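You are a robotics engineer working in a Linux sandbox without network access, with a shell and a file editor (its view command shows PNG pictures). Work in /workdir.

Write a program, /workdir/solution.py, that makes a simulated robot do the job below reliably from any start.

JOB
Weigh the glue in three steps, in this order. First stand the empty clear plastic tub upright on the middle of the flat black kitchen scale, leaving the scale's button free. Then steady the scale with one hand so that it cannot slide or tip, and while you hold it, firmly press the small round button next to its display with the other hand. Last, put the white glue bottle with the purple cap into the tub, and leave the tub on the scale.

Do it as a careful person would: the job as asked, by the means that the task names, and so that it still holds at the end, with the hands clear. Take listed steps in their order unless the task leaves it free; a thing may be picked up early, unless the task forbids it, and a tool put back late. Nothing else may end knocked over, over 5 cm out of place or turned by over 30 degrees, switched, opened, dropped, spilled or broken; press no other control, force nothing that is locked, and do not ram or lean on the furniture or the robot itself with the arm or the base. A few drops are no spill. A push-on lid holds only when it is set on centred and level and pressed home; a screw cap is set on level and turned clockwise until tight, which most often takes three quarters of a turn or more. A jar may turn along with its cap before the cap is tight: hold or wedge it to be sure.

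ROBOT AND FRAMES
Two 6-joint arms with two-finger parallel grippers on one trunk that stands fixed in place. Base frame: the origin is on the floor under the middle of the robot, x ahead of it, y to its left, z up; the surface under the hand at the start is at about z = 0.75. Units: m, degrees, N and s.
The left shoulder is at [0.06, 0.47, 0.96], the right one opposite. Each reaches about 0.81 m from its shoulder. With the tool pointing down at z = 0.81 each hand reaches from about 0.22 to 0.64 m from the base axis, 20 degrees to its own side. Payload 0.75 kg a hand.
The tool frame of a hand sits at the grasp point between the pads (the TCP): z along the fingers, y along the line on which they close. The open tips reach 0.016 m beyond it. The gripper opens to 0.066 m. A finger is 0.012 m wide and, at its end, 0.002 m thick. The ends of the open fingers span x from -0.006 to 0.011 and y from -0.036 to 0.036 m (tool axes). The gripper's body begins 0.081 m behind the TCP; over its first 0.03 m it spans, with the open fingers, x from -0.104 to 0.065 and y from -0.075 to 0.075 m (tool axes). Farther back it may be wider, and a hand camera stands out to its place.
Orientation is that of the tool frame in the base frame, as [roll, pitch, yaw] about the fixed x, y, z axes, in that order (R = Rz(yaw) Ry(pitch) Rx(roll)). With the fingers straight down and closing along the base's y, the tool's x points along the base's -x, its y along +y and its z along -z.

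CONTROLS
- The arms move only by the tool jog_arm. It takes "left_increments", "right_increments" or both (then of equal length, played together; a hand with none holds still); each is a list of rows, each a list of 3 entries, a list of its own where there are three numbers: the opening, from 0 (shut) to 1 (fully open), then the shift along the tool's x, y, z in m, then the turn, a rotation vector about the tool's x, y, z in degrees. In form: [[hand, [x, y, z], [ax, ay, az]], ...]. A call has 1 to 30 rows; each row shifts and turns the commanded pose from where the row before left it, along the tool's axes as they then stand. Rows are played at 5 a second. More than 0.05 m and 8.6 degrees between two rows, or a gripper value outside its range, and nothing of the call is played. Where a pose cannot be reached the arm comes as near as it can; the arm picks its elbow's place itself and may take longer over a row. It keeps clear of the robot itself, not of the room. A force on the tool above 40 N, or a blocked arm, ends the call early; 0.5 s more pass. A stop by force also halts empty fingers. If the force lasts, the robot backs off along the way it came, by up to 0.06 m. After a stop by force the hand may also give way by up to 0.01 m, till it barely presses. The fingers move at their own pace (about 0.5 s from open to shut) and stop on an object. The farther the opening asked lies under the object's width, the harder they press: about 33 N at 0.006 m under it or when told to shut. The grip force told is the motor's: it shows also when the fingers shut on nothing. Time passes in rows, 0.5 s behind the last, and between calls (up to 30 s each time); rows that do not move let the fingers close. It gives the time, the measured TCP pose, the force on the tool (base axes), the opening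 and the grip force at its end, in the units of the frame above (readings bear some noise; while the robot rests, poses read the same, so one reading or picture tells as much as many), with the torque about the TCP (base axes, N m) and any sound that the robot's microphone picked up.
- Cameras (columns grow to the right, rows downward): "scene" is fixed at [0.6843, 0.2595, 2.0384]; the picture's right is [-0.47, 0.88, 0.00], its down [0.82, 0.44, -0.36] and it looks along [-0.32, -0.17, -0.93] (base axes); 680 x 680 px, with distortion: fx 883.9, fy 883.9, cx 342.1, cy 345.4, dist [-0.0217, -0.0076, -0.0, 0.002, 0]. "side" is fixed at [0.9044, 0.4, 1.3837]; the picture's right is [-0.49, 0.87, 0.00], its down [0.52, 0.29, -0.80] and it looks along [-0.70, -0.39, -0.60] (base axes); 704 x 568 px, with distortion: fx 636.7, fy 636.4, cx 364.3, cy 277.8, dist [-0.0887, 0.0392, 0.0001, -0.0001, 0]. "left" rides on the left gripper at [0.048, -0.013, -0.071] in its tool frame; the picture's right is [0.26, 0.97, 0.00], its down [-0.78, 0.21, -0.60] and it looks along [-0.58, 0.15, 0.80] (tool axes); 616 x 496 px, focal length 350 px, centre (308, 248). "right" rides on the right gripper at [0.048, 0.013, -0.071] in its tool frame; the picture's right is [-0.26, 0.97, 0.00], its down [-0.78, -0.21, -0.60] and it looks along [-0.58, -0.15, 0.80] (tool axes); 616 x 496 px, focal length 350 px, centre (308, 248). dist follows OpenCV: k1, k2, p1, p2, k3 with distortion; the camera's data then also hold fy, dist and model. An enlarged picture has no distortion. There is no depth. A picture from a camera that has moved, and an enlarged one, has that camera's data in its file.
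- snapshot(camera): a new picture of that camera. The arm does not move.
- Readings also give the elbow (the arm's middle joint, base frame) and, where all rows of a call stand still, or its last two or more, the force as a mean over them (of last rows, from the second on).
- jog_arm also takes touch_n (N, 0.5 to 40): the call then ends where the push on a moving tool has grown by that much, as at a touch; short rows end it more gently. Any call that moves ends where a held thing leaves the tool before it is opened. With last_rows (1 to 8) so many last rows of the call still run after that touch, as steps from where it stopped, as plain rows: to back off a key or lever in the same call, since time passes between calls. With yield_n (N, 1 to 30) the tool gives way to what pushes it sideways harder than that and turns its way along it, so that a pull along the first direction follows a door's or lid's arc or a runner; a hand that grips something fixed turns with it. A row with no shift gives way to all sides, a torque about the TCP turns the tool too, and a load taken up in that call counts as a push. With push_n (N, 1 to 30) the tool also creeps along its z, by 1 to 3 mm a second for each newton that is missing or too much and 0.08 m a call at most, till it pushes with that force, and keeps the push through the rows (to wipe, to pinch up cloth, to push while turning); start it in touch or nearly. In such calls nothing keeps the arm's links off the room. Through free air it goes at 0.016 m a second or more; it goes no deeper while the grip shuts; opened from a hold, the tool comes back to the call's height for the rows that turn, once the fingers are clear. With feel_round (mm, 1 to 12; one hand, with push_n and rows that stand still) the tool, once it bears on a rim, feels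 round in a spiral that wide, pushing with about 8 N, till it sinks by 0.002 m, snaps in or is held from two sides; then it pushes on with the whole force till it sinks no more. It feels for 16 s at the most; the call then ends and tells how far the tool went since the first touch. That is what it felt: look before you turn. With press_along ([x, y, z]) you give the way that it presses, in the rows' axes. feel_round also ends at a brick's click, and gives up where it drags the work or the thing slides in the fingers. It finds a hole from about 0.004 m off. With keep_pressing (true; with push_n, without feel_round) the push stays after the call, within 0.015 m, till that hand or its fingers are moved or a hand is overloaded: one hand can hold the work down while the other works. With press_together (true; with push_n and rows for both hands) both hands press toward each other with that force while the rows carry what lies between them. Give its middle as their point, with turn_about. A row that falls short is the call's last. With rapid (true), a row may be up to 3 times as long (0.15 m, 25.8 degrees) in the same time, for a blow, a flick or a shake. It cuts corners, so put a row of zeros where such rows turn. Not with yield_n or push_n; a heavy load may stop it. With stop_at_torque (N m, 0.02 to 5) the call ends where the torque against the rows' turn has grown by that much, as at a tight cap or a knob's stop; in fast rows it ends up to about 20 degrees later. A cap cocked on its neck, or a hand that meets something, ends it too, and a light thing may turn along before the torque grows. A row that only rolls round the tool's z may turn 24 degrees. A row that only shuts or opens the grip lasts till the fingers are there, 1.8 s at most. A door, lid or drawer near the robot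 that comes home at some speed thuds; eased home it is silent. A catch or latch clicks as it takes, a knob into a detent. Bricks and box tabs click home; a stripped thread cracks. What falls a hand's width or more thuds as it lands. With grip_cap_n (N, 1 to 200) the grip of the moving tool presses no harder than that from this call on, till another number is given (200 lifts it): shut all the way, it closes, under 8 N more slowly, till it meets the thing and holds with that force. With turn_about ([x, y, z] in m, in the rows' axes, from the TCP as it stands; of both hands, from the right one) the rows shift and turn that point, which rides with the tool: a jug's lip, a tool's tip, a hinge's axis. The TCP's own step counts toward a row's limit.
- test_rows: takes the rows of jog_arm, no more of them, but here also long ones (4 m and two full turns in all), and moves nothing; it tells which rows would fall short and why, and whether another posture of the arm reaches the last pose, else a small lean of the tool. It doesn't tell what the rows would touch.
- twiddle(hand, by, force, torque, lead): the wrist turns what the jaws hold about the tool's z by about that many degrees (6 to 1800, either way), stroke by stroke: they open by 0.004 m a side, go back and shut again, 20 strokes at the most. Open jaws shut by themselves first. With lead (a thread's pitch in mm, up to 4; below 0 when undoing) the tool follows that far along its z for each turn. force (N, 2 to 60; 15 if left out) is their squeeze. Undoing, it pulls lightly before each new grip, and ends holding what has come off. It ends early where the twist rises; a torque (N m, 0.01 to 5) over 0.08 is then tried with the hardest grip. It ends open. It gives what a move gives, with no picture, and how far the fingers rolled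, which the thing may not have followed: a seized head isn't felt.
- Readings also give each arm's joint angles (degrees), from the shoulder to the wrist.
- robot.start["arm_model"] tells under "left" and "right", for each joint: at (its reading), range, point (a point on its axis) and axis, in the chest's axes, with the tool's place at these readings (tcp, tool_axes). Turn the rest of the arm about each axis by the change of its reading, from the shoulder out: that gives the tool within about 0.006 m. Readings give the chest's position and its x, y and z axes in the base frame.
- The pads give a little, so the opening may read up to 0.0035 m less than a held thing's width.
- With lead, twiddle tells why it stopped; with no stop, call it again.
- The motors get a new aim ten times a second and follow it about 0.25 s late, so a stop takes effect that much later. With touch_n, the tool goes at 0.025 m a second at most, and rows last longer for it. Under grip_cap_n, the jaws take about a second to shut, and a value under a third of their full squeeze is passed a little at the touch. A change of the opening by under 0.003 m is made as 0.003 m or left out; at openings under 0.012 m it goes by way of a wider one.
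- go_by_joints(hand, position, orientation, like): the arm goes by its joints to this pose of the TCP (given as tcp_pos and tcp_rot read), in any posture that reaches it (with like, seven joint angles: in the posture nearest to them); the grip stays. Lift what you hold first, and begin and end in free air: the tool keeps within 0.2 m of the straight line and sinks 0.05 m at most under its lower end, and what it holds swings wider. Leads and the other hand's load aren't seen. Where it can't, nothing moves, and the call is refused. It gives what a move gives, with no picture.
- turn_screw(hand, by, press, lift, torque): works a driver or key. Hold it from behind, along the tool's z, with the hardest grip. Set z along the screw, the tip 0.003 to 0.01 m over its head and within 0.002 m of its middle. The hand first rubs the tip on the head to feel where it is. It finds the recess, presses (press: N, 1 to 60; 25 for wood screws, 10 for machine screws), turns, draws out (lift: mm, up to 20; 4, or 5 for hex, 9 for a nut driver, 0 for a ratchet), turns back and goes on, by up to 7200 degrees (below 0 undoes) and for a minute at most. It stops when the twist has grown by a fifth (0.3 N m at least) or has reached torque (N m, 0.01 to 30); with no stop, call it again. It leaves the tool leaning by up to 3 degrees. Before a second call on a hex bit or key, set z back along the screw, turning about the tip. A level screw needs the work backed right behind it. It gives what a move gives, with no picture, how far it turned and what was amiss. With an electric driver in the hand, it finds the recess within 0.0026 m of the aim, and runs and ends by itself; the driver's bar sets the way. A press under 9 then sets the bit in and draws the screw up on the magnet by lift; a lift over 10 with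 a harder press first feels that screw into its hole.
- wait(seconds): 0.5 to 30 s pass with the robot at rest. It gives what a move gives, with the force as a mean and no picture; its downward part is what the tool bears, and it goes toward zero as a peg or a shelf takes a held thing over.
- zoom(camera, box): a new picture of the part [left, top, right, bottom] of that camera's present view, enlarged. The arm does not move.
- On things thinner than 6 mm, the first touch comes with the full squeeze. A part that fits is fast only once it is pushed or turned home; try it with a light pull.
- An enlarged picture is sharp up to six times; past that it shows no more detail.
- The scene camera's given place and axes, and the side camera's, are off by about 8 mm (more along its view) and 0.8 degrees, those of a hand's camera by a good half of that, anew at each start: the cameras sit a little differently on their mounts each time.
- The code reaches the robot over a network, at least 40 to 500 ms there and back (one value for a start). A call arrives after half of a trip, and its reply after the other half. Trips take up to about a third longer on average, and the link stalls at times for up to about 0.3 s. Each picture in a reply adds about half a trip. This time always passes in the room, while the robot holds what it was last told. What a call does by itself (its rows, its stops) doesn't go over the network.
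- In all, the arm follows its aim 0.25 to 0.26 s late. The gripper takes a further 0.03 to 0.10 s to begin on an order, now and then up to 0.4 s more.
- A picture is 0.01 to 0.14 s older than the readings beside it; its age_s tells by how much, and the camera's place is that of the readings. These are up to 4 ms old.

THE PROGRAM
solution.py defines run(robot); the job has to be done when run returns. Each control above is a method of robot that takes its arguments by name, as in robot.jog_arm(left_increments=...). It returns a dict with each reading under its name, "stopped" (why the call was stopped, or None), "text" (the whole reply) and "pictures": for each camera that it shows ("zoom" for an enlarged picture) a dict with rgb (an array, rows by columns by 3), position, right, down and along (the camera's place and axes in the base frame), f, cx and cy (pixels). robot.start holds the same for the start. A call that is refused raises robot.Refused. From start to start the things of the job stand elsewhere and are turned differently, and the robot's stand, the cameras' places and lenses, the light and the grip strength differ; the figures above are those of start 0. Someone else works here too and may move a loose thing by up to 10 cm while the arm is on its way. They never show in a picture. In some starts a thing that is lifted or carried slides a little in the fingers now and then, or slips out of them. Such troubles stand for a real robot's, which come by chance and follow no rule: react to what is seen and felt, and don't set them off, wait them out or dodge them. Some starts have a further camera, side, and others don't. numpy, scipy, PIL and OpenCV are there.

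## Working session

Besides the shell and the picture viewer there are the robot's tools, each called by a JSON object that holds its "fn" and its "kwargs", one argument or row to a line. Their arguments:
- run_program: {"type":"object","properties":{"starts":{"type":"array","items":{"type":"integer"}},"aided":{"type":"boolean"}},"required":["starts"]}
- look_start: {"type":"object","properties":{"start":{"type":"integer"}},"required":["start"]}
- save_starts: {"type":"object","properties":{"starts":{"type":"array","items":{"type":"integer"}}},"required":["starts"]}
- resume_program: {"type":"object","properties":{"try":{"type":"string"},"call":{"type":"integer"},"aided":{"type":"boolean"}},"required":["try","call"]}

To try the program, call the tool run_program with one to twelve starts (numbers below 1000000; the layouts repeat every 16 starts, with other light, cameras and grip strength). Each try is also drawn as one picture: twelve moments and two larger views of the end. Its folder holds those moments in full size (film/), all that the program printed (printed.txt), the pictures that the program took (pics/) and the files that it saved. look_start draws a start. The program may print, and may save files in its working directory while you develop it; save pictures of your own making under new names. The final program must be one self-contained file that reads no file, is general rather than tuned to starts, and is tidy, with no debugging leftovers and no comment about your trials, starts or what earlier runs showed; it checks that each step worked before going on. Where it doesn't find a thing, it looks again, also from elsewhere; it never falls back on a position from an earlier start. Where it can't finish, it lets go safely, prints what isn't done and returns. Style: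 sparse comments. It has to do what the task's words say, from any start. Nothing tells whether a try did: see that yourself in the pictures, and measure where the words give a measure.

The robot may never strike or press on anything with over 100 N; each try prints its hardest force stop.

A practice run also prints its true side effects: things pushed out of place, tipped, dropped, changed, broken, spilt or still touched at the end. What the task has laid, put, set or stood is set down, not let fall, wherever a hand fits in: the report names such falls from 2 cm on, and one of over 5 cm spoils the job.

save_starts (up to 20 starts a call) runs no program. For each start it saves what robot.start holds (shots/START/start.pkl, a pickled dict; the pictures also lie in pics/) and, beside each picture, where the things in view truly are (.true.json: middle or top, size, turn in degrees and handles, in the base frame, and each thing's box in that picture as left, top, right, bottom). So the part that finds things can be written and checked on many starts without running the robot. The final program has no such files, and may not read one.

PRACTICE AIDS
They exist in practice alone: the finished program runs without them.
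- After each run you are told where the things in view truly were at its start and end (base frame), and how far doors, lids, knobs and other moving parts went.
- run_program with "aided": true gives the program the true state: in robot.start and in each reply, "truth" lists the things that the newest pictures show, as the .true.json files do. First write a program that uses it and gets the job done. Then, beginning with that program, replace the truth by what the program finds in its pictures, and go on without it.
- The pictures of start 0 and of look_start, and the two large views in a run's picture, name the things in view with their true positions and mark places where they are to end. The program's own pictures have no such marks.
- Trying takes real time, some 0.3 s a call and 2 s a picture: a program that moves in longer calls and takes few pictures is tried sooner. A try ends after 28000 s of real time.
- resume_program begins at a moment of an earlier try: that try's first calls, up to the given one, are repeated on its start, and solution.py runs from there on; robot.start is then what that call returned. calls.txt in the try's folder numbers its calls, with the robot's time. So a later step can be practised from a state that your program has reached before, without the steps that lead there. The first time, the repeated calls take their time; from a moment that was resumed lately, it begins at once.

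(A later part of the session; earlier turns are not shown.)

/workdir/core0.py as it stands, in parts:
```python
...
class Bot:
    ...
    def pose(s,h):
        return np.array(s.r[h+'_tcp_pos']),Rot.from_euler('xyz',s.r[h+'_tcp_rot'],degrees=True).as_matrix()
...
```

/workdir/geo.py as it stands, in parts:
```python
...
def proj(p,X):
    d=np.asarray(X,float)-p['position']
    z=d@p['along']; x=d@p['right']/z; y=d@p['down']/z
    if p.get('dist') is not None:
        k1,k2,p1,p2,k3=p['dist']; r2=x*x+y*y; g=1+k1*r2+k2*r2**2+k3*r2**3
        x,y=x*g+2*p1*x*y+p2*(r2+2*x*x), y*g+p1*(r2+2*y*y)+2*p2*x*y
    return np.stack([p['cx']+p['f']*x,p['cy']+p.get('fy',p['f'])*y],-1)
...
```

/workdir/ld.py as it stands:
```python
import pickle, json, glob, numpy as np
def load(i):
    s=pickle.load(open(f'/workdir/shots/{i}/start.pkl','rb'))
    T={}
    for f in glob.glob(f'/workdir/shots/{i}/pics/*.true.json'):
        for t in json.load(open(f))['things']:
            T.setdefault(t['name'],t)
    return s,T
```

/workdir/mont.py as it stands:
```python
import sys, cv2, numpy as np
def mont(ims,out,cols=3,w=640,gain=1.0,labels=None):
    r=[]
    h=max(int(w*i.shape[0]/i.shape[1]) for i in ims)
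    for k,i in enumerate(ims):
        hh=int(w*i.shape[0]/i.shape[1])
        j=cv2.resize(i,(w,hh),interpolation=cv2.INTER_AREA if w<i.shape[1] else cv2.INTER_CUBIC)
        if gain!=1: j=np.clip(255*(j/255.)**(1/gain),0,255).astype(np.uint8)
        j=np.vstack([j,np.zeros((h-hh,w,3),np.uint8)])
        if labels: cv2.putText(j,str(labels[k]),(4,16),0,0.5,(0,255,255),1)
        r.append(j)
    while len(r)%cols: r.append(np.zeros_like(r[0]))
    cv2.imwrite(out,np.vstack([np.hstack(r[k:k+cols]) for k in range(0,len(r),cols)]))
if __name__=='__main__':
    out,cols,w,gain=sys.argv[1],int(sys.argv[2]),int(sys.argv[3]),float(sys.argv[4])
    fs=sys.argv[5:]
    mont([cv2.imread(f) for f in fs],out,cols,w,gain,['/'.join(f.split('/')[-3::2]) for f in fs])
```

{"fn": "run_program", "kwargs": {
  "starts": [0,1,3,8],
  "aided": true
}}

```text
start 0: the program ran to its end; ended at 70 s after 51 calls; force stops 0; side effects: none; picture: runs/003_start0/film.png
truly, at the start (base frame, m): scrap tub middle [0.39, 0.328, 0.785], turned -180.0 degrees; kitchen scale pan top [0.389, -0.01, 0.768], turned -46.0 degrees; kitchen scale middle [0.376, -0.022, 0.759], turned -46.0 degrees; kitchen scale tare button middle [0.352, -0.121, 0.769], slid to -0.0 (shut 0.0, open 0.002); glue bottle middle [0.367, -0.275, 0.837], turned 103.0 degrees; foam flower middle [0.756, -0.067, 0.791], turned 90.0 degrees; foam flower middle [0.759, -0.146, 0.791], turned 90.0 degrees; foam tulip middle [0.771, -0.095, 0.807], turned 90.0 degrees; foam offcut middle [0.628, 0.133, 0.789], turned 2.0 degrees; foam offcut middle [0.672, 0.128, 0.823], turned 94.0 degrees; foam flower middle [0.761, -0.224, 0.791], turned 90.0 degrees; foam offcut middle [0.681, 0.122, 0.806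], turned 67.0 degrees; foam flower middle [0.785, -0.016, 0.791], turned 90.0 degrees
truly, at the end (base frame, m): scrap tub middle [0.39, 0.328, 0.785], turned -180.0 degrees; kitchen scale pan top [0.389, -0.01, 0.768], turned -46.0 degrees; kitchen scale middle [0.376, -0.022, 0.759], turned -46.0 degrees; kitchen scale tare button middle [0.352, -0.121, 0.769], slid to -0.0 (shut 0.0, open 0.002); glue bottle middle [0.367, -0.275, 0.837], turned 103.0 degrees; unpainted foam flower head middle [0.47, 0.711, 0.759], turned 104.0 degrees; pencil middle [0.45, -0.84, 0.754], turned 96.0 degrees; wooden box lid middle [0.65, -0.526, 0.819], turned to -0.0 degrees (shut 0.0, open 100.0)
truly, parts that move: kitchen scale tare button slides from 0 (shut) to 2 (open) mm: -0 at the start, -0 to -0 on the way, -0 at the end; wooden box lid turns from 0 (shut) to 100 (open) degrees: -0 at the start, -0 to -0 on the way, -0 at the end
eft [0.3   0.096 0.99 ] err mm [-0.9  1.2  1. ] deg [ 0.5 -0.  -0.2] F [-9.0, 15.0, -3.4] []
move left [0.3   0.096 0.99 ] err mm [-0.9 -1.3  0.4] deg [ 0.1  0.2 -0.2] F [-9.8, 14.3, -4.3] []
move left [0.311 0.079 0.97 ] err mm [-1.4  0.4 -0.4] deg [ 0.2  0.2 -0.5] F [-11.0, 16.2, -4.5] []
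move left [0.311 0.079 0.97 ] err mm [ 0.4  0.3 -0.5] deg [-0.   0.1  0.3] F [-10.1, 15.8, -3.8] []
move left [0.296 0.018 0.9  ] err mm [ 6.2 -2.4  6.2] deg [-0.6 -0.5  0.7] F [2.7, -3.5, 5.9] []
move left [0.296 0.018 0.9  ] err mm [ 0.2 -0.5 -2.2] deg [-0.1 -0.3 -0.1] F [4.0, -5.3, 5.5] []
move left [0.296 0.018 0.86 ] err mm [ -5.1   0.1 -11.7] deg [ 1.5  1.  -0.8] F [7.7, -12.0, -3.4] []
move left [0.296 0.018 0.86 ] err mm [-0.2  1.2 -4.1] deg [0.1 0.5 0.2] F [10.0, -15.5, -4.1] []
move left [0.333 0.045 0.87 ] err mm [0.  3.2 6.5] deg [-0.8 -0.1  0.8] F [-5.4, 10.6, -3.2] []
move left [0.333 0.045 0.87 ] err mm [ 1.  -0.8  7.4] deg [-0.6 -0.6 -0.1] F [-7.2, 12.5, 0.4] []
move left [0.322 0.062 1.05 ] err mm [  0.5  -3.4 -19.5] deg [ 1.6  0.7 -0.3] F [-1.5, 0.2, -8.3] []
move left [0.3  0.6  1.08] err mm [-3.6 -1.5 -1.8] deg [-2.9 -0.8 -0.3] F [-8.9, -5.1, -9.7] []
move right [ 0.261 -0.185  1.05 ] err mm [-2.3 -6.9 -2.9] deg [-1.   0.1 -0.3] F [-7.9, -11.7, -6.1] []
move right [ 0.295 -0.136  0.99 ] err mm [-0.2  1.4  0.7] deg [-0.5 -0.   0.5] F [-8.5, -13.5, -3.6] []
move right [ 0.295 -0.136  0.99 ] err mm [ 1.6  5.7 -0.2] deg [ 0.7 -0.2  0.3] F [4.4, 8.0, 6.3] []
move right [ 0.307 -0.12   0.97 ] err mm [-1.6 -2.6  1.3] deg [-0.1  0.2  0.5] F [-7.5, -9.8, -2.3] []
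move right [ 0.307 -0.12   0.97 ] err mm [ 0.6 -0.  -0.6] deg [-0.1  0.1  0. ] F [-11.1, -13.1, -4.0] []
move right [ 0.296 -0.062  0.9  ] err mm [5.1 3.5 6.5] deg [ 0.2 -0.8 -0.5] F [2.6, 3.8, 6.5] []
move right [ 0.296 -0.062  0.9  ] err mm [ 0.3  0.5 -1. ] deg [ 0.1  0.1 -0.2] F [3.3, 3.6, 6.1] []
move right [ 0.296 -0.062  0.86 ] err mm [-3.   0.9 -2.6] deg [-0.2  0.3  0.5] F [3.4, 6.0, 3.1] []
move right [ 0.296 -0.062  0.86 ] err mm [-0.1 -0.7 -2.8] deg [0.2 0.3 0.1] F [4.4, 6.7, 2.9] []
move right [ 0.33  -0.087  0.87 ] err mm [-0.5 -3.6  0.5] deg [ 0.1  0.2 -1.1] F [-8.3, -13.5, -1.8] []
move right [ 0.33  -0.087  0.87 ] err mm [ 0.6 -0.6  0.7] deg [-0.3 -0.4  0.3] F [-9.0, -14.6, -1.3] []
move right [ 0.318 -0.104  1.05 ] err mm [  0.4   2.7 -17.3] deg [-1.5  0.8  0.4] F [-2.0, -1.7, -8.6] []
move right [ 0.3  -0.6   1.08] err mm [-4.3  0.8 -2.7] deg [ 2.9 -0.8 -0. ] F [-8.8, 6.5, -10.3] []

start 1: the program ran to its end; ended at 64 s after 51 calls; force stops 0; side effects: none; picture: runs/003_start1/film.png
truly, at the start (base frame, m): scrap tub middle [0.397, 0.257, 0.785], turned -43.0 degrees; kitchen scale pan top [0.45, -0.021, 0.768], turned -64.0 degrees; kitchen scale middle [0.434, -0.029, 0.759], turned -64.0 degrees; kitchen scale tare button middle [0.381, -0.116, 0.769], slid to -0.0 (shut 0.0, open 0.002); glue bottle middle [0.404, -0.382, 0.837], turned -91.0 degrees
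truly, at the end (base frame, m): scrap tub middle [0.397, 0.257, 0.785], turned -43.0 degrees; kitchen scale pan top [0.45, -0.021, 0.768], turned -64.0 degrees; kitchen scale middle [0.434, -0.029, 0.759], turned -64.0 degrees; kitchen scale tare button middle [0.381, -0.116, 0.769], slid to -0.0 (shut 0.0, open 0.002); glue bottle middle [0.404, -0.382, 0.837], turned -91.0 degrees
truly, parts that move: kitchen scale tare button slides from 0 (shut) to 2 (open) mm: -0 at the start, -0 to -0 on the way, -0 at the end
0.35  0.083 0.99 ] err mm [ 1.6 -1.1  0. ] deg [ 0.4 -0.1 -0.2] F [-12.7, 16.5, -6.0] []
move left [0.35  0.083 0.99 ] err mm [ 1.9 -3.9 -0.4] deg [-0.1 -0.1 -0.3] F [7.2, -8.5, 7.2] []
move left [0.362 0.067 0.97 ] err mm [-3.9  1.7  1.5] deg [ 0.   0.1 -0.4] F [-9.0, 14.1, -2.4] []
move left [0.362 0.067 0.97 ] err mm [-0.8 -0.5  0.5] deg [-0.2 -0.2 -0.2] F [-14.5, 19.7, -6.3] []
move left [0.354 0.011 0.9  ] err mm [6.4 1.4 5.6] deg [ 0.  -0.4  0.9] F [2.7, -3.3, 6.5] []
move left [0.354 0.011 0.9  ] err mm [-0.3 -1.2 -1.5] deg [-0.1 -0.3 -0.3] F [3.5, -4.9, 6.3] []
move left [0.354 0.011 0.86 ] err mm [ -3.9   1.5 -18.4] deg [ 2.   1.4 -0.4] F [13.3, -16.3, -4.8] []
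move left [0.354 0.011 0.86 ] err mm [-1.2 -0.2 -0.4] deg [-0.4  0.2  0. ] F [11.9, -15.7, -3.4] []
move left [0.386 0.035 0.87 ] err mm [ 2.9  0.2 16.6] deg [-1.9 -0.8  0.7] F [-12.6, 17.1, -0.8] []
move left [0.386 0.035 0.87 ] err mm [0.8 0.1 1.8] deg [ 0.1 -0.3 -0.1] F [-11.7, 18.2, -1.4] []
move left [0.374 0.051 1.05 ] err mm [ -2.3  -3.7 -22.6] deg [ 2.   1.  -0.5] F [-1.1, 2.7, -9.0] []
move left [0.3  0.6  1.08] err mm [-2.7 -0.2 -3.4] deg [-3.  -1.3 -0. ] F [-9.8, -7.0, -8.6] []
move right [ 0.305 -0.182  1.05 ] err mm [-0.4 -3.9 -6.2] deg [-1.  -0.1 -0.8] F [-10.8, -11.4, -9.6] []
move right [ 0.343 -0.136  0.99 ] err mm [-1.   0.6  0.5] deg [-0.5  0.2  0.4] F [-11.5, -14.8, -4.7] []
move right [ 0.343 -0.136  0.99 ] err mm [-1.1  2.5  0.5] deg [-0.1  0.2  0.4] F [-8.9, -10.1, -2.9] []
move right [ 0.356 -0.121  0.97 ] err mm [ 0.2 -0.3  1.5] deg [-0.2 -0.   0.5] F [-8.8, -11.9, -1.8] []
move right [ 0.356 -0.121  0.97 ] err mm [0. 0. 0.] deg [-0.2  0.2 -0.2] F [-8.6, -9.6, -1.1] []
move right [ 0.354 -0.069  0.9  ] err mm [5.7 1.2 3.9] deg [ 0.4 -0.8 -0.4] F [2.0, 3.5, 6.8] []
move right [ 0.354 -0.069  0.9  ] err mm [ 0.7  0.2 -1.6] deg [ 0.3  0.1 -0.1] F [3.4, 3.6, 6.2] []
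move right [ 0.354 -0.069  0.86 ] err mm [-3.6  1.1 -4.5] deg [-0.8  0.4  0.6] F [6.3, 6.4, 2.3] []
move right [ 0.354 -0.069  0.86 ] err mm [-1.8 -1.4 -6.6] deg [-0.4  0.5 -0.4] F [10.2, 10.2, -1.9] []
move right [ 0.382 -0.09   0.87 ] err mm [-0.2 -3.7  1.5] deg [ 0.3  0.4 -0.8] F [-8.6, -8.6, -3.5] []
move right [ 0.382 -0.09   0.87 ] err mm [ 0.  -0.6  3.8] deg [ 0.1 -0.5  0.2] F [-8.2, -11.4, -0.5] []
move right [ 0.369 -0.105  1.05 ] err mm [  1.4   1.8 -19. ] deg [-1.3  0.8  0.2] F [-0.8, 0.0, -9.5] []
move right [ 0.3  -0.6   1.08] err mm [-1.2  3.4  4.5] deg [ 2.5 -1.5  0.6] F [-9.2, 6.5, -10.2] []

start 3: the program ran to its end; ended at 61 s after 51 calls; force stops 0; side effects: none; picture: runs/003_start3/film.png
truly, at the start (base frame, m): scrap tub middle [0.432, 0.276, 0.785], turned 50.0 degrees; kitchen scale pan top [0.416, -0.01, 0.768], turned -114.0 degrees; kitchen scale middle [0.4, -0.003, 0.759], turned -114.0 degrees; kitchen scale tare button middle [0.299, -0.019, 0.769], slid to -0.0 (shut 0.0, open 0.002); glue bottle middle [0.443, -0.348, 0.837], turned -144.0 degrees; foam offcut middle [0.679, 0.251, 0.819], turned 96.0 degrees; foam offcut middle [0.678, 0.133, 0.789], turned 2.0 degrees
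truly, at the end (base frame, m): scrap tub middle [0.432, 0.276, 0.785], turned 50.0 degrees; kitchen scale pan top [0.416, -0.01, 0.768], turned -114.0 degrees; kitchen scale middle [0.4, -0.003, 0.759], turned -114.0 degrees; kitchen scale tare button middle [0.299, -0.019, 0.769], slid to -0.0 (shut 0.0, open 0.002); glue bottle middle [0.443, -0.348, 0.837], turned -144.0 degrees
truly, parts that move: kitchen scale tare button slides from 0 (shut) to 2 (open) mm: -0 at the start, -0 to -0 on the way, -0 at the end
e left [0.318 0.111 0.99 ] err mm [-2.7  2.3  2.5] deg [ 0.8  0.3 -0.2] F [-10.4, 14.4, -4.2] []
move left [0.318 0.111 0.99 ] err mm [ 0.  -2.   0.1] deg [-0.1 -0.2 -0.2] F [-9.4, 12.1, -2.7] []
move left [0.33  0.094 0.97 ] err mm [-0.3 -1.2 -0.3] deg [-0.1  0.  -0.7] F [-11.7, 15.5, -5.0] []
move left [0.33  0.094 0.97 ] err mm [ 0.2 -1.7 -0.2] deg [-0.2 -0.   0.2] F [-6.8, 7.8, -2.0] []
move left [0.32  0.037 0.9  ] err mm [8.4 1.4 7.2] deg [-0.1 -0.5  0.7] F [3.3, -3.0, 5.6] []
move left [0.32  0.037 0.9  ] err mm [-1.4 -0.8 -1.3] deg [-0.3  0.  -0.1] F [3.3, -3.5, 6.6] []
move left [0.32  0.037 0.86 ] err mm [-3.9 -0.8 -7. ] deg [ 1.   0.6 -0.2] F [7.1, -9.3, 0.4] []
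move left [0.32  0.037 0.86 ] err mm [-0.8  0.1 -7.3] deg [0.3 0.4 0.2] F [10.0, -13.6, -3.3] []
move left [0.353 0.062 0.87 ] err mm [-0.5  4.5  0.7] deg [-0.2  0.4  0.6] F [-3.1, 5.8, -5.1] []
move left [0.353 0.062 0.87 ] err mm [-0.4  1.2  3.2] deg [-0.  -0.5 -0.3] F [-6.1, 11.2, -4.5] []
move left [0.342 0.078 1.05 ] err mm [  1.3  -3.6 -12.3] deg [ 0.9  0.5 -0.5] F [-1.8, 0.6, -9.1] []
move left [0.3  0.6  1.08] err mm [-9.7 -2.9 -0.5] deg [-2.7 -1.2 -0. ] F [-8.6, -5.6, -9.7] []
move right [ 0.282 -0.165  1.05 ] err mm [-4.6 -5.6 -4.9] deg [-0.6 -0.  -0.3] F [-8.4, -10.9, -7.6] []
move right [ 0.318 -0.116  0.99 ] err mm [0.  4.  0.7] deg [-0.2  0.2  0.7] F [-10.6, -13.9, -4.2] []
move right [ 0.318 -0.116  0.99 ] err mm [ 1.7  2.5 -2.8] deg [-0.4  0.3  0.5] F [5.7, 8.9, 4.1] []
move right [ 0.329 -0.1    0.97 ] err mm [-2.  -2.8  6.5] deg [ 0.5 -0.4  0.2] F [-7.4, -8.8, 0.2] []
move right [ 0.329 -0.1    0.97 ] err mm [-0.9 -1.3 -0.8] deg [-0.   0.  -0.2] F [-10.3, -13.2, -2.5] []
move right [ 0.32  -0.043  0.9  ] err mm [4.8 1.9 4.3] deg [-0.2 -0.4 -0.1] F [2.3, 1.6, 5.5] []
move right [ 0.32  -0.043  0.9  ] err mm [ 0.3  0.8 -3.5] deg [ 0.   0.3 -0.4] F [3.3, 4.3, 4.9] []
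move right [ 0.32  -0.043  0.86 ] err mm [ -3.1  -1.  -10.4] deg [-1.2  0.9  0.5] F [9.0, 10.9, -4.1] []
move right [ 0.32  -0.043  0.86 ] err mm [-1.3 -1.5 -4.1] deg [ 0.   0.4 -0.1] F [9.9, 13.2, -4.5] []
move right [ 0.353 -0.068  0.87 ] err mm [ 1.4 -1.2  8.4] deg [ 0.9 -0.4 -0.8] F [-2.8, -4.4, -2.3] []
move right [ 0.353 -0.068  0.87 ] err mm [ 0.5 -0.3  7.8] deg [ 0.5 -0.6  0.2] F [-8.1, -13.2, -0.3] []
move right [ 0.341 -0.084  1.05 ] err mm [  2.7   2.6 -20.1] deg [-1.6  1.  -0.1] F [0.9, 0.8, -8.2] []
move right [ 0.3  -0.6   1.08] err mm [-1.2  1.   0.7] deg [ 2.4 -1.2  0.5] F [-7.6, 5.2, -8.0] []

start 8: the program ran to its end; ended at 55 s after 51 calls; force stops 0; side effects: none; picture: runs/003_start8/film.png
truly, at the start (base frame, m): scrap tub middle [0.418, 0.25, 0.785], turned -27.0 degrees; kitchen scale pan top [0.448, -0.06, 0.768], turned -112.0 degrees; kitchen scale middle [0.431, -0.053, 0.759], turned -112.0 degrees; kitchen scale tare button middle [0.331, -0.071, 0.769], slid to -0.0 (shut 0.0, open 0.002); glue bottle middle [0.42, -0.311, 0.837], turned 93.0 degrees; foam offcut middle [0.679, 0.251, 0.819], turned 96.0 degrees
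truly, at the end (base frame, m): scrap tub middle [0.418, 0.25, 0.785], turned -27.0 degrees; kitchen scale pan top [0.448, -0.06, 0.768], turned -112.0 degrees; kitchen scale middle [0.431, -0.053, 0.759], turned -112.0 degrees; kitchen scale tare button middle [0.331, -0.071, 0.769], slid to -0.0 (shut 0.0, open 0.002); glue bottle middle [0.42, -0.311, 0.837], turned 93.0 degrees
truly, parts that move: kitchen scale tare button slides from 0 (shut) to 2 (open) mm: -0 at the start, -0 to -0 on the way, -0 at the end
mm [-1.2  0.  -0.5] deg [ 0.7  0.2 -0.4] F [-11.5, 18.2, -5.7] []
move left [0.35  0.061 0.99 ] err mm [ 0.3 -3.9 -0.7] deg [-0.4 -0.1 -0.3] F [1.9, -4.5, 5.1] []
move left [0.362 0.045 0.97 ] err mm [-1.5  1.3  0.9] deg [ 0.   0.1 -0.3] F [-14.1, 20.1, -5.5] []
move left [0.362 0.045 0.97 ] err mm [-0.1  1.7 -0.2] deg [ 0.1  0.1 -0. ] F [-14.0, 19.8, -5.0] []
move left [ 0.351 -0.013  0.9  ] err mm [ 5.8 -0.7  3.8] deg [ 0.  -0.7  0.9] F [2.2, -3.5, 5.8] []
move left [ 0.351 -0.013  0.9  ] err mm [-0.2 -1.2 -2.8] deg [-0.1  0.1  0. ] F [3.9, -6.4, 6.3] []
move left [ 0.351 -0.013  0.86 ] err mm [ -4.2   1.9 -20.6] deg [ 2.1  1.3 -0.3] F [12.7, -16.9, -6.0] []
move left [ 0.351 -0.013  0.86 ] err mm [-0.2  0.6 -0.6] deg [-0.3 -0.1  0.1] F [13.1, -17.7, -4.3] []
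move left [0.385 0.012 0.87 ] err mm [ 1.9  0.8 19.9] deg [-1.7 -0.7  1. ] F [-10.8, 15.1, -0.4] []
move left [0.385 0.012 0.87 ] err mm [-0.4 -0.2  0.9] deg [ 0.2 -0.3 -0.2] F [-12.5, 17.9, -0.1] []
move left [0.373 0.029 1.05 ] err mm [  1.3  -4.4 -25.5] deg [ 1.9  1.3 -0.4] F [-0.2, -0.3, -8.0] []
move left [0.3  0.6  1.08] err mm [-2.4  1.3 -4. ] deg [-3.1 -1.7 -0.1] F [-9.0, -6.1, -9.8] []
move right [ 0.298 -0.202  1.05 ] err mm [ 0.7 -4.2 -3.8] deg [-0.6  0.3 -0.7] F [-10.3, -11.1, -7.9] []
move right [ 0.338 -0.158  0.99 ] err mm [-1.3  0.3  1.3] deg [-0.5  0.2  0.5] F [-10.8, -13.6, -4.2] []
move right [ 0.338 -0.158  0.99 ] err mm [1.1 3.4 0.8] deg [ 0.4 -0.2  0.5] F [-5.7, -5.6, -0.4] []
move right [ 0.351 -0.143  0.97 ] err mm [-1.6 -1.5 -0.7] deg [-0.2  0.1  0.6] F [-13.3, -14.0, -5.0] []
move right [ 0.351 -0.143  0.97 ] err mm [-0.5 -1.1 -0.3] deg [-0.1  0.  -0.2] F [-12.0, -13.6, -3.0] []
move right [ 0.351 -0.093  0.9  ] err mm [4.2 3.2 6. ] deg [ 0.3 -0.6 -0.2] F [2.0, 4.0, 5.7] []
move right [ 0.351 -0.093  0.9  ] err mm [ 1.2  1.3 -0.2] deg [ 0.2 -0.1 -0.3] F [1.1, 3.6, 6.7] []
move right [ 0.351 -0.093  0.86 ] err mm [0.2 0.9 1.3] deg [-0.3 -0.3  0.5] F [3.3, 2.6, 5.2] []
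move right [ 0.351 -0.093  0.86 ] err mm [-0.3  0.4 -0.6] deg [ 0.1 -0.  -0.2] F [3.5, 2.9, 5.9] []
move right [ 0.378 -0.113  0.87 ] err mm [-1.8 -4.8 -5. ] deg [-0.2  1.  -1.1] F [-11.2, -12.7, -1.0] []
move right [ 0.378 -0.113  0.87 ] err mm [-0.5 -0.6 -1.5] deg [-0.3 -0.1  0.3] F [-10.6, -12.4, -0.9] []
move right [ 0.365 -0.128  1.05 ] err mm [  0.1   2.3 -18.3] deg [-1.5  1.   0.4] F [-0.8, 0.2, -8.9] []
move right [ 0.3  -0.6   1.08] err mm [-2.9  1.4 -1.1] deg [ 2.8 -1.4 -0.1] F [-11.1, 6.4, -10.2] []
```

```bash
cd /workdir; ls runs/003_start0 runs/003_start0/pics | grep -v json | tr '\n' ' '; python3 -c "
import pickle
from mont import mont
L=pickle.load(open('runs/003_start0/log.pkl','rb'))
print(L[2]['keys'])
ims=[l['pic']['rgb'][...,::-1] for l in L if l['cam'] in('left','right')]
lab=[l['cam']+l['tag'] for l in L if l['cam'] in('left','right')]
mont(ims[:12],'m0.png',4,480,1.4,lab)
"
```

```text
runs/003_start0: calls.txt film film.png log.pkl pics printed.txt solution.py  runs/003_start0/pics: 000_left.png 000_right.png 000_scene.png 000_side.png 004_scene.png 005_side.png 010_left.png 012_left.png 014_left.png 018_left.png 021_left.png 026_left.png 030_left.png 038_right.png 040_right.png 042_right.png 046_right.png 049_right.png 054_right.png 058_right.png 062_scene.png ['stopped', 'text', 'taken', 'truth', 'pictures']
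```

View /workdir/m0.png

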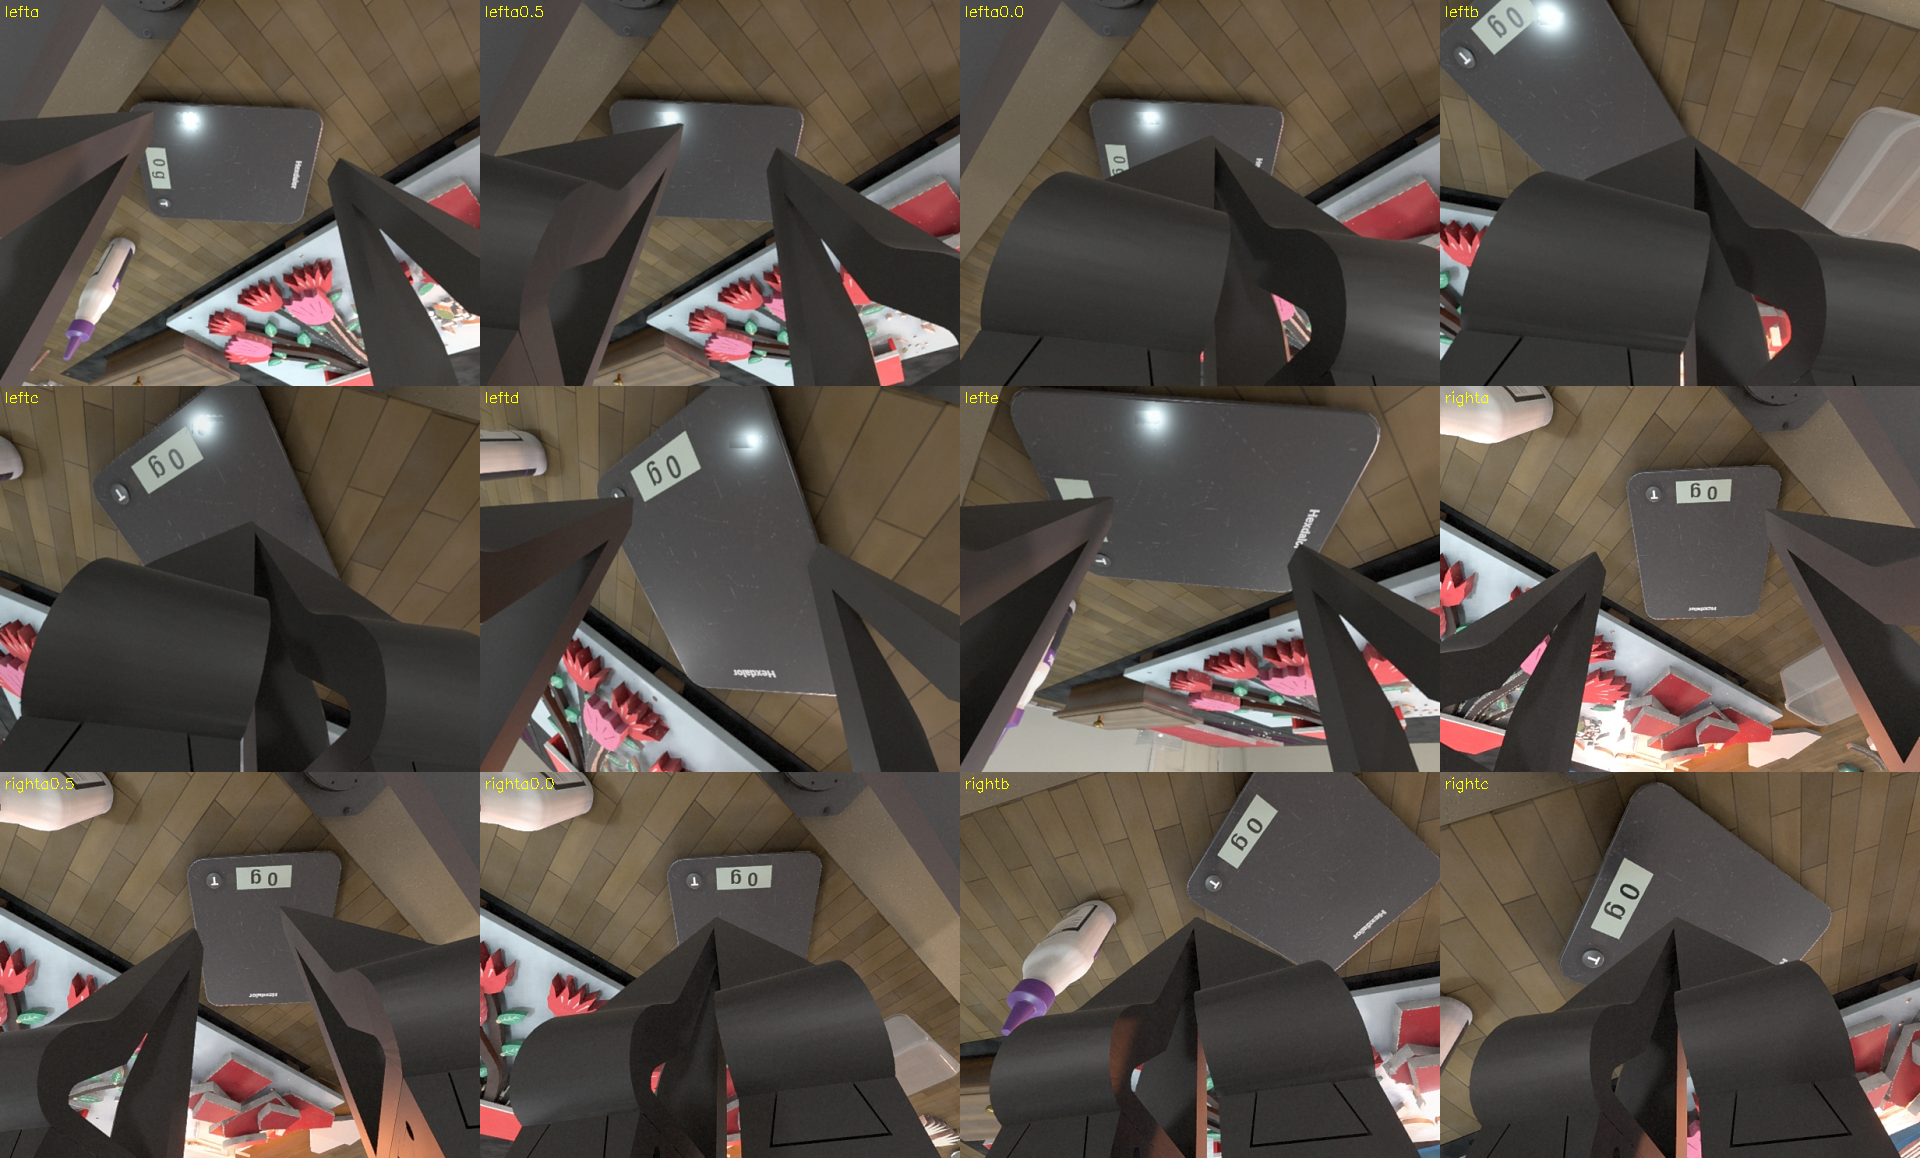

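```bash
cd /workdir; python3 -c "
import pickle, numpy as np, cv2
from geo import *
from scipy.spatial.transform import Rotation as Rot
L=pickle.load(open('runs/003_start1/log.pkl','rb'))
ims=[]
for l in L:
    if l['cam']=='right' and l['tag'] in('a','a0.5','a0.0') or l['cam']=='left' and l['tag']=='a':
        h=l['cam'];p=l['pic']; r=l['read']
        R=Rot.from_euler('xyz',r[h+'_tcp_rot'],degrees=True).as_matrix(); t=np.array(r[h+'_tcp_pos'])
        print(h,r[h+'_opening'],np.round(R.T@(p['position']-t),4),np.round(R.T@p['right'],3),np.round(R.T@p['down'],3),np.round(R.T@p['along'],3))
        im=np.clip(255*(p['rgb']/255.)**0.55,0,255).astype(np.uint8)[...,::-1].copy()
        im=cv2.resize(im,None,fx=1.5,fy=1.5,interpolation=cv2.INTER_CUBIC)
        o=r[h+'_opening']/2
        for X in [[.006,o,.016],[-.006,o,.016],[.006,-o,.016],[-.006,-o,.016],[0,o,0],[0,-o,0]]:
            q=(proj(p,t+R@np.array(X))+.5)*1.5
            cv2.circle(im,tuple(int(v) for v in q),2,(0,255,0),-1)
        for u in range(0,616,50): cv2.putText(im,str(u),(int(u*1.5),12),0,.35,(0,255,255)); cv2.line(im,(int(u*1.5),0),(int(u*1.5),5),(0,255,255))
        for u in range(50,496,50): cv2.putText(im,str(u),(8,int(u*1.5)),0,.35,(0,255,255)); cv2.line(im,(0,int(u*1.5)),(5,int(u*1.5)),(0,255,255))
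        ims.append(im)
cv2.imwrite('m0.png',np.vstack([np.hstack(ims[:2]),np.hstack(ims[2:])]))
"
```

```text
left 0.0661 [ 0.0484 -0.0124 -0.0691] [0.256 0.967 0.   ] [-0.777  0.206 -0.595] [-0.575  0.152  0.804]
right 0.0661 [ 0.0479  0.0121 -0.0707] [-0.256  0.967 -0.   ] [-0.776 -0.206 -0.596] [-0.577 -0.153  0.803]
right 0.033 [ 0.0479  0.0124 -0.0704] [-0.256  0.967  0.002] [-0.776 -0.205 -0.596] [-0.576 -0.154  0.803]
right 0.0 [ 0.048   0.0124 -0.0705] [-0.257  0.967  0.   ] [-0.776 -0.206 -0.596] [-0.576 -0.153  0.803]
```

View /workdir/m0.png

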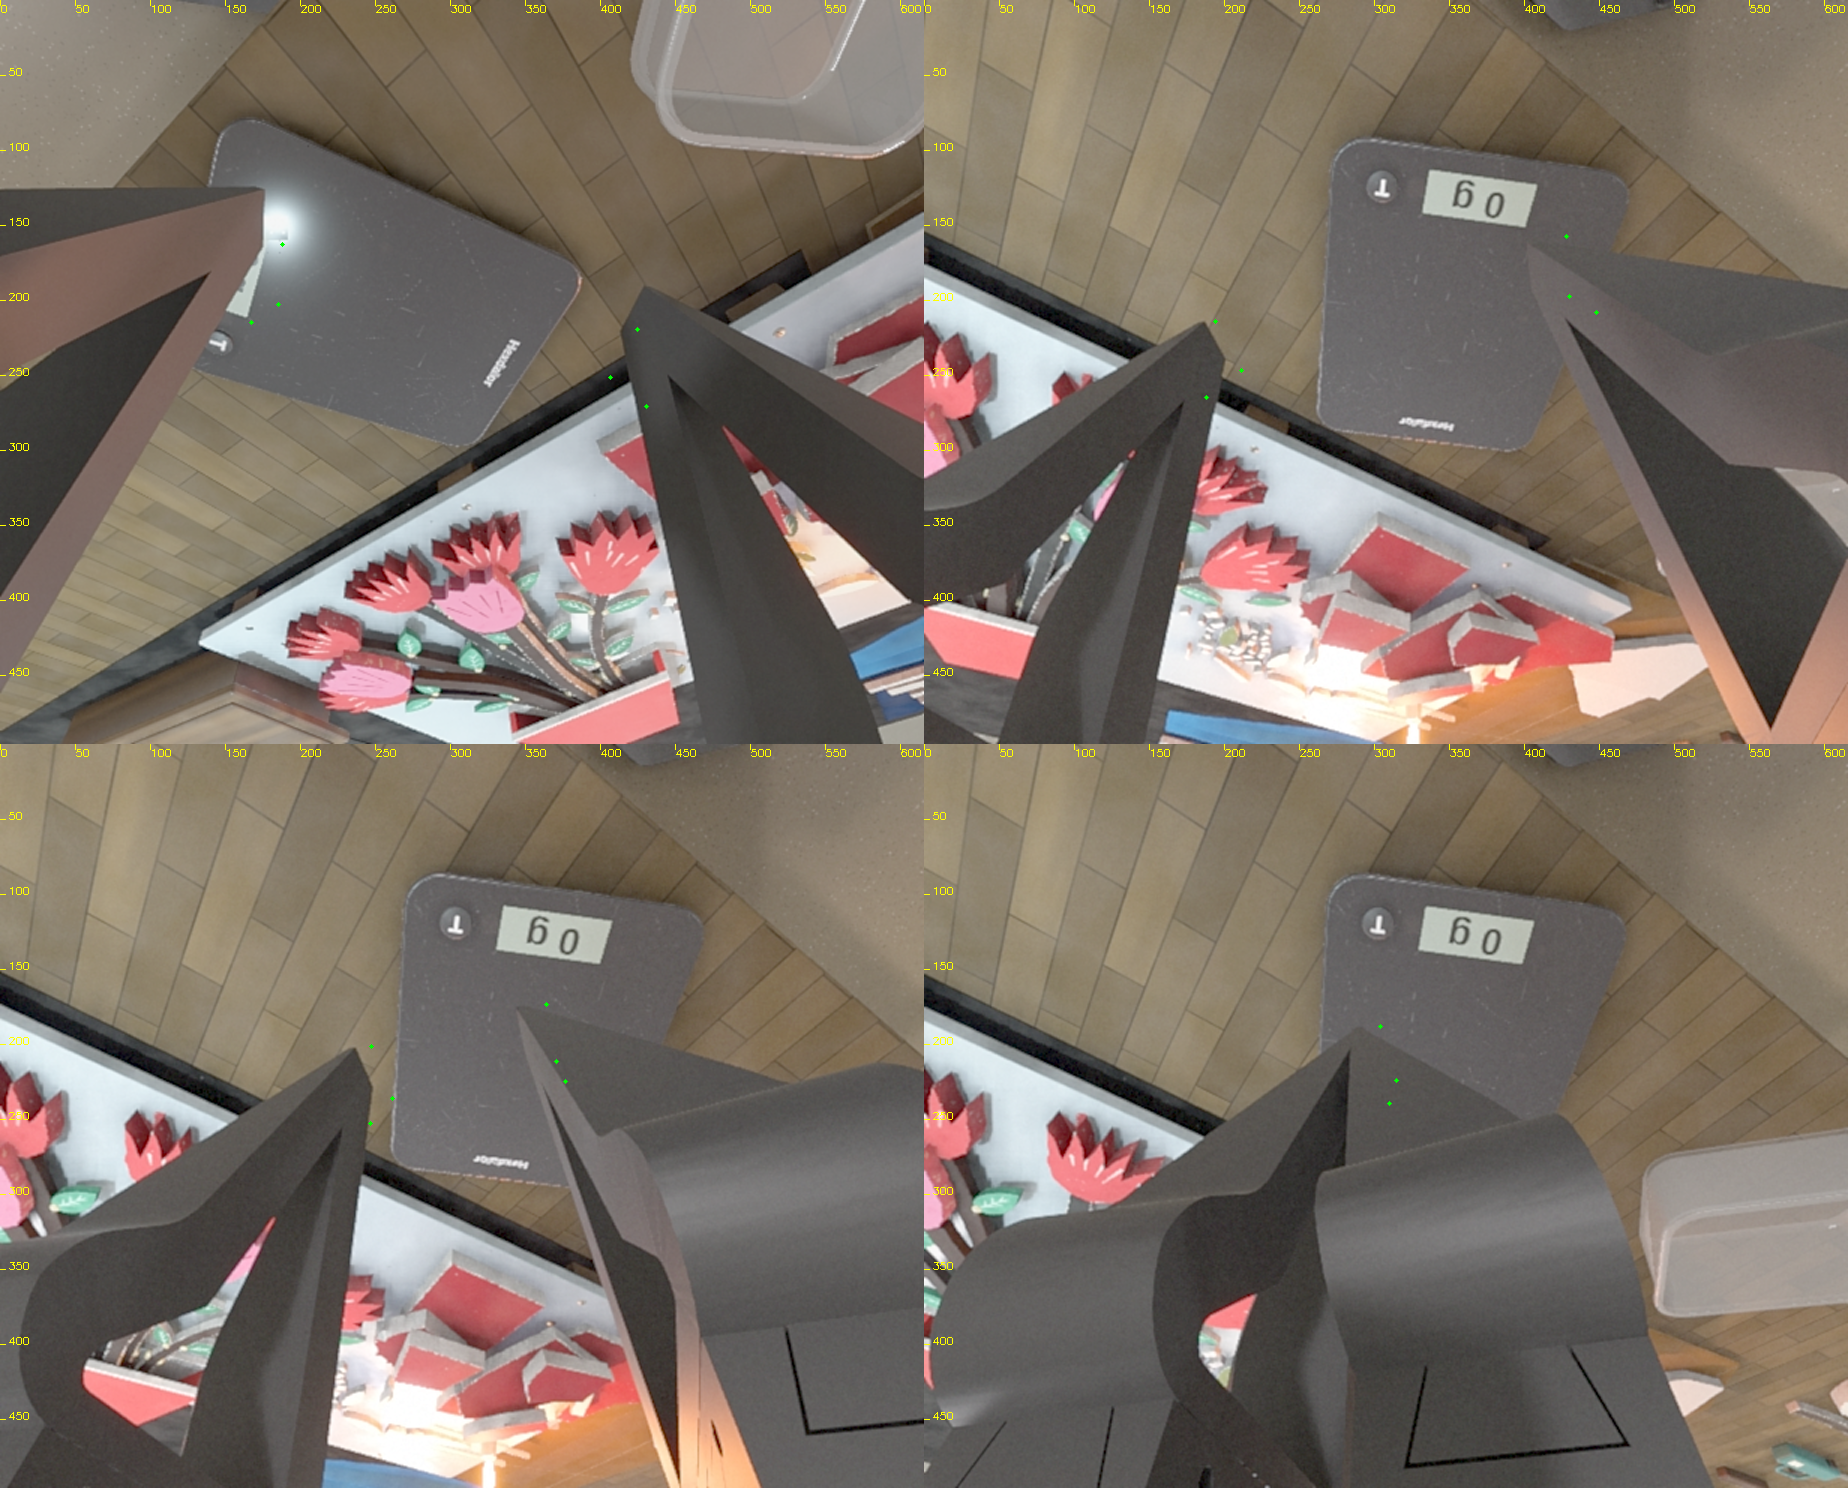

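```bash
cd /workdir; mkdir -p src; cat > src/a_base.py <<'E'
"""Weigh the glue: tub onto the scale, hold the scale and press its button, glue bottle into the tub."""
import cv2
import numpy as np
from scipy.spatial.transform import Rotation

UP = np.array([0.0, 0.0, 1.0])
TABLE = 0.75
SIDE = {"left": 1, "right": -1}


def unit(v):
    v = np.asarray(v, float)
    return v / np.maximum(np.linalg.norm(v, axis=-1, keepdims=True), 1e-12)


def wrap(angle, period=360.0):
    return (angle + period / 2) % period - period / 2


def heading(degrees):
    return np.array([np.cos(np.radians(degrees)), np.sin(np.radians(degrees)), 0.0])


def azimuth(v):
    return np.degrees(np.arctan2(v[1], v[0]))


def turn(rotvec):
    return Rotation.from_rotvec(rotvec, degrees=True).as_matrix()


def rotvec(matrix):
    return Rotation.from_matrix(matrix).as_rotvec(degrees=True)


class Pose:
    def __init__(self, p=(0.0, 0.0, 0.0), R=None):
        self.p = np.array(p, float)
        self.R = np.eye(3) if R is None else np.array(R, float)

    def __matmul__(self, other):
        return Pose(self.at(other.p), self.R @ other.R)

    def at(self, points):
        return np.asarray(points, float) @ self.R.T + self.p

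    def inv(self):
        return Pose(-self.R.T @ self.p, self.R.T)

    def moved(self, shift):
        return Pose(self.p + shift, self.R)

    def turned(self, rv, about):
        Q = turn(rv)
        return Pose(about + Q @ (self.p - about), Q @ self.R)

    @property
    def yaw(self):
        return azimuth(self.R[:, 0])

    @property
    def lean(self):
        return np.degrees(np.arccos(np.clip(self.R[2, 2], -1, 1)))


def standing(x, y, z, yaw):
    return Pose([x, y, z], turn(UP * yaw))


E
cat > src/b_view.py <<'E'
# ---------------------------------------------------------------- pictures

def sample(image, uv):
    flat = np.asarray(uv, np.float32).reshape(-1, 2)
    padded = np.pad(flat, ((0, -len(flat) % 512), (0, 0))).reshape(-1, 512, 2)
    values = cv2.remap(image, padded, None, cv2.INTER_LINEAR, borderMode=cv2.BORDER_REPLICATE)
    return values.reshape(-1, *image.shape[2:])[:len(flat)].reshape(*uv.shape[:-1], *image.shape[2:])


class View:
    def __init__(self, picture):
        self.rgb = picture["rgb"]
        axes = np.array([picture["right"], picture["down"], picture["along"]], float).T
        self.pose = Pose(picture["position"], Rotation.from_matrix(axes).as_matrix())
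        self.f = np.array([picture["f"], picture.get("fy") or picture["f"]])
        self.centre = np.array([picture["cx"], picture["cy"]]) - 0.5
        self.dist = picture.get("dist")
        self.log = np.log(cv2.GaussianBlur(self.rgb.astype(np.float32), (0, 0), 1.0) + 6)
        self.clear = np.pad(np.ones(np.array(self.rgb.shape[:2]) - 4, np.float32), 2)

    def project(self, points):
        c = (np.asarray(points, float) - self.pose.p) @ self.pose.R
        x, y = (np.clip(c[..., k] / np.maximum(c[..., 2], 1e-3), -40, 40) for k in (0, 1))
        if self.dist is not None:
            k1, k2, p1, p2, k3 = self.dist
            r2 = np.minimum(x * x + y * y, 1.0)
            gain = 1 + r2 * (k1 + r2 * (k2 + r2 * k3))
            x, y = (x * gain + 2 * p1 * x * y + p2 * (r2 + 2 * x * x),
                    y * gain + p1 * (r2 + 2 * y * y) + 2 * p2 * x * y)
        return np.stack([x, y], -1) * self.f + self.centre

    def on_plane(self, uv, z):
        n = (np.asarray(uv, float) - self.centre) / self.f
        if self.dist is not None:
            n = cv2.undistortPoints(n.reshape(1, 1, 2), np.eye(3), np.array(self.dist, float)).ravel()
        ray = self.pose.R @ np.r_[n, 1.0]
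        return self.pose.p + ray * (z - self.pose.p[2]) / min(ray[2], -1e-3)

    def sees(self, uv):
        return sample(self.clear, uv) > 0.99

    def hide(self, points, margin):
        mask = np.zeros(self.clear.shape, np.uint8)
        hull = cv2.convexHull(np.round(self.project(points)).astype(np.int32))
        cv2.fillConvexPoly(mask, hull, 1)
        cv2.polylines(mask, [hull], True, 1, 2 * margin + 1)
        self.clear[mask > 0] = 0


E
cat > t_fing.py <<'E'
exec(open('src/a_base.py').read()+open('src/b_view.py').read())
import pickle
from ld import load
def nominal(h):
    s=SIDE[h]
    R=np.array([[0.256*s,0.967,0],[-0.777,0.206*s,-0.596],[-0.576,0.153*s,0.803]]).T
    return Pose([0.048,-0.0125*s,-0.0705],Rotation.from_matrix(R).as_matrix())
if __name__=='__main__':
    for h in SIDE:
        M=[]
        for i in range(20):
            s,_=load(i); v=View(s['pictures'][h])
            t=Pose(s[h+'_tcp_pos'],Rotation.from_euler('xyz',s[h+'_tcp_rot'],degrees=True).as_matrix())
            m=t.inv()@v.pose; M.append(np.r_[m.p,m.R.T.ravel(),v.f,v.centre])
        print(h,np.round(np.mean(M,0),4),np.round(np.std(M,0),4))
    # triangulate hand-picked points, start 1 right camera, openings 66 / 33
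    cam=nominal('right')
    def pt(uvs,ys):
        A=np.zeros((3,3));b=np.zeros(3)
        for uv,y in zip(uvs,ys):
            d=unit(cam.R@np.r_[(np.array(uv)-[308,248])/349.8,1]); P=np.eye(3)-np.outer(d,d); A+=P; b+=P@(cam.p-[0,y,0])
        return np.round(np.linalg.solve(A,b),4)
    print(pt([((1204-924)/1.5,323/1.5),(356/1.5,(1048-744)/1.5),((1353-924)/1.5,(1029-744)/1.5)],[-.033,-.0165,0]))
    print(pt([((1226-924)/1.5,361/1.5),(372/1.5,(1088-744)/1.5)],[-.033,-.0165]))
    print(pt([((1526-924)/1.5,244/1.5),(517/1.5,(1007-744)/1.5)],[.033,.0165]))
    print(pt([((1183-924)/1.5,401/1.5),(343/1.5,(1129-744)/1.5)],[-.033,-.0165]))
E
python3 t_fing.py
```

```text
left [ 4.810e-02 -1.260e-02 -7.000e-02  2.560e-01  9.667e-01  5.000e-04
 -7.757e-01  2.058e-01 -5.966e-01 -5.768e-01  1.523e-01  8.025e-01
  3.498e+02  3.498e+02  3.075e+02  2.475e+02] [0.0002 0.0002 0.0002 0.0011 0.0003 0.0006 0.0006 0.0008 0.0008 0.0007
 0.001  0.0006 0.     0.     0.     0.    ]
right [ 4.770e-02  1.280e-02 -7.050e-02 -2.563e-01  9.666e-01  3.000e-04
 -7.756e-01 -2.055e-01 -5.968e-01 -5.769e-01 -1.532e-01  8.024e-01
  3.498e+02  3.498e+02  3.075e+02  2.475e+02] [0.0004 0.0005 0.0001 0.0011 0.0003 0.0007 0.0008 0.0008 0.0009 0.0009
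 0.0011 0.0007 0.     0.     0.     0.    ]
[ 0.0022 -0.0063  0.0248]
[-0.0077 -0.0059  0.0241]
[ 0.0024 -0.0049  0.0248]
[-0.0023 -0.0064  0.0037]
```

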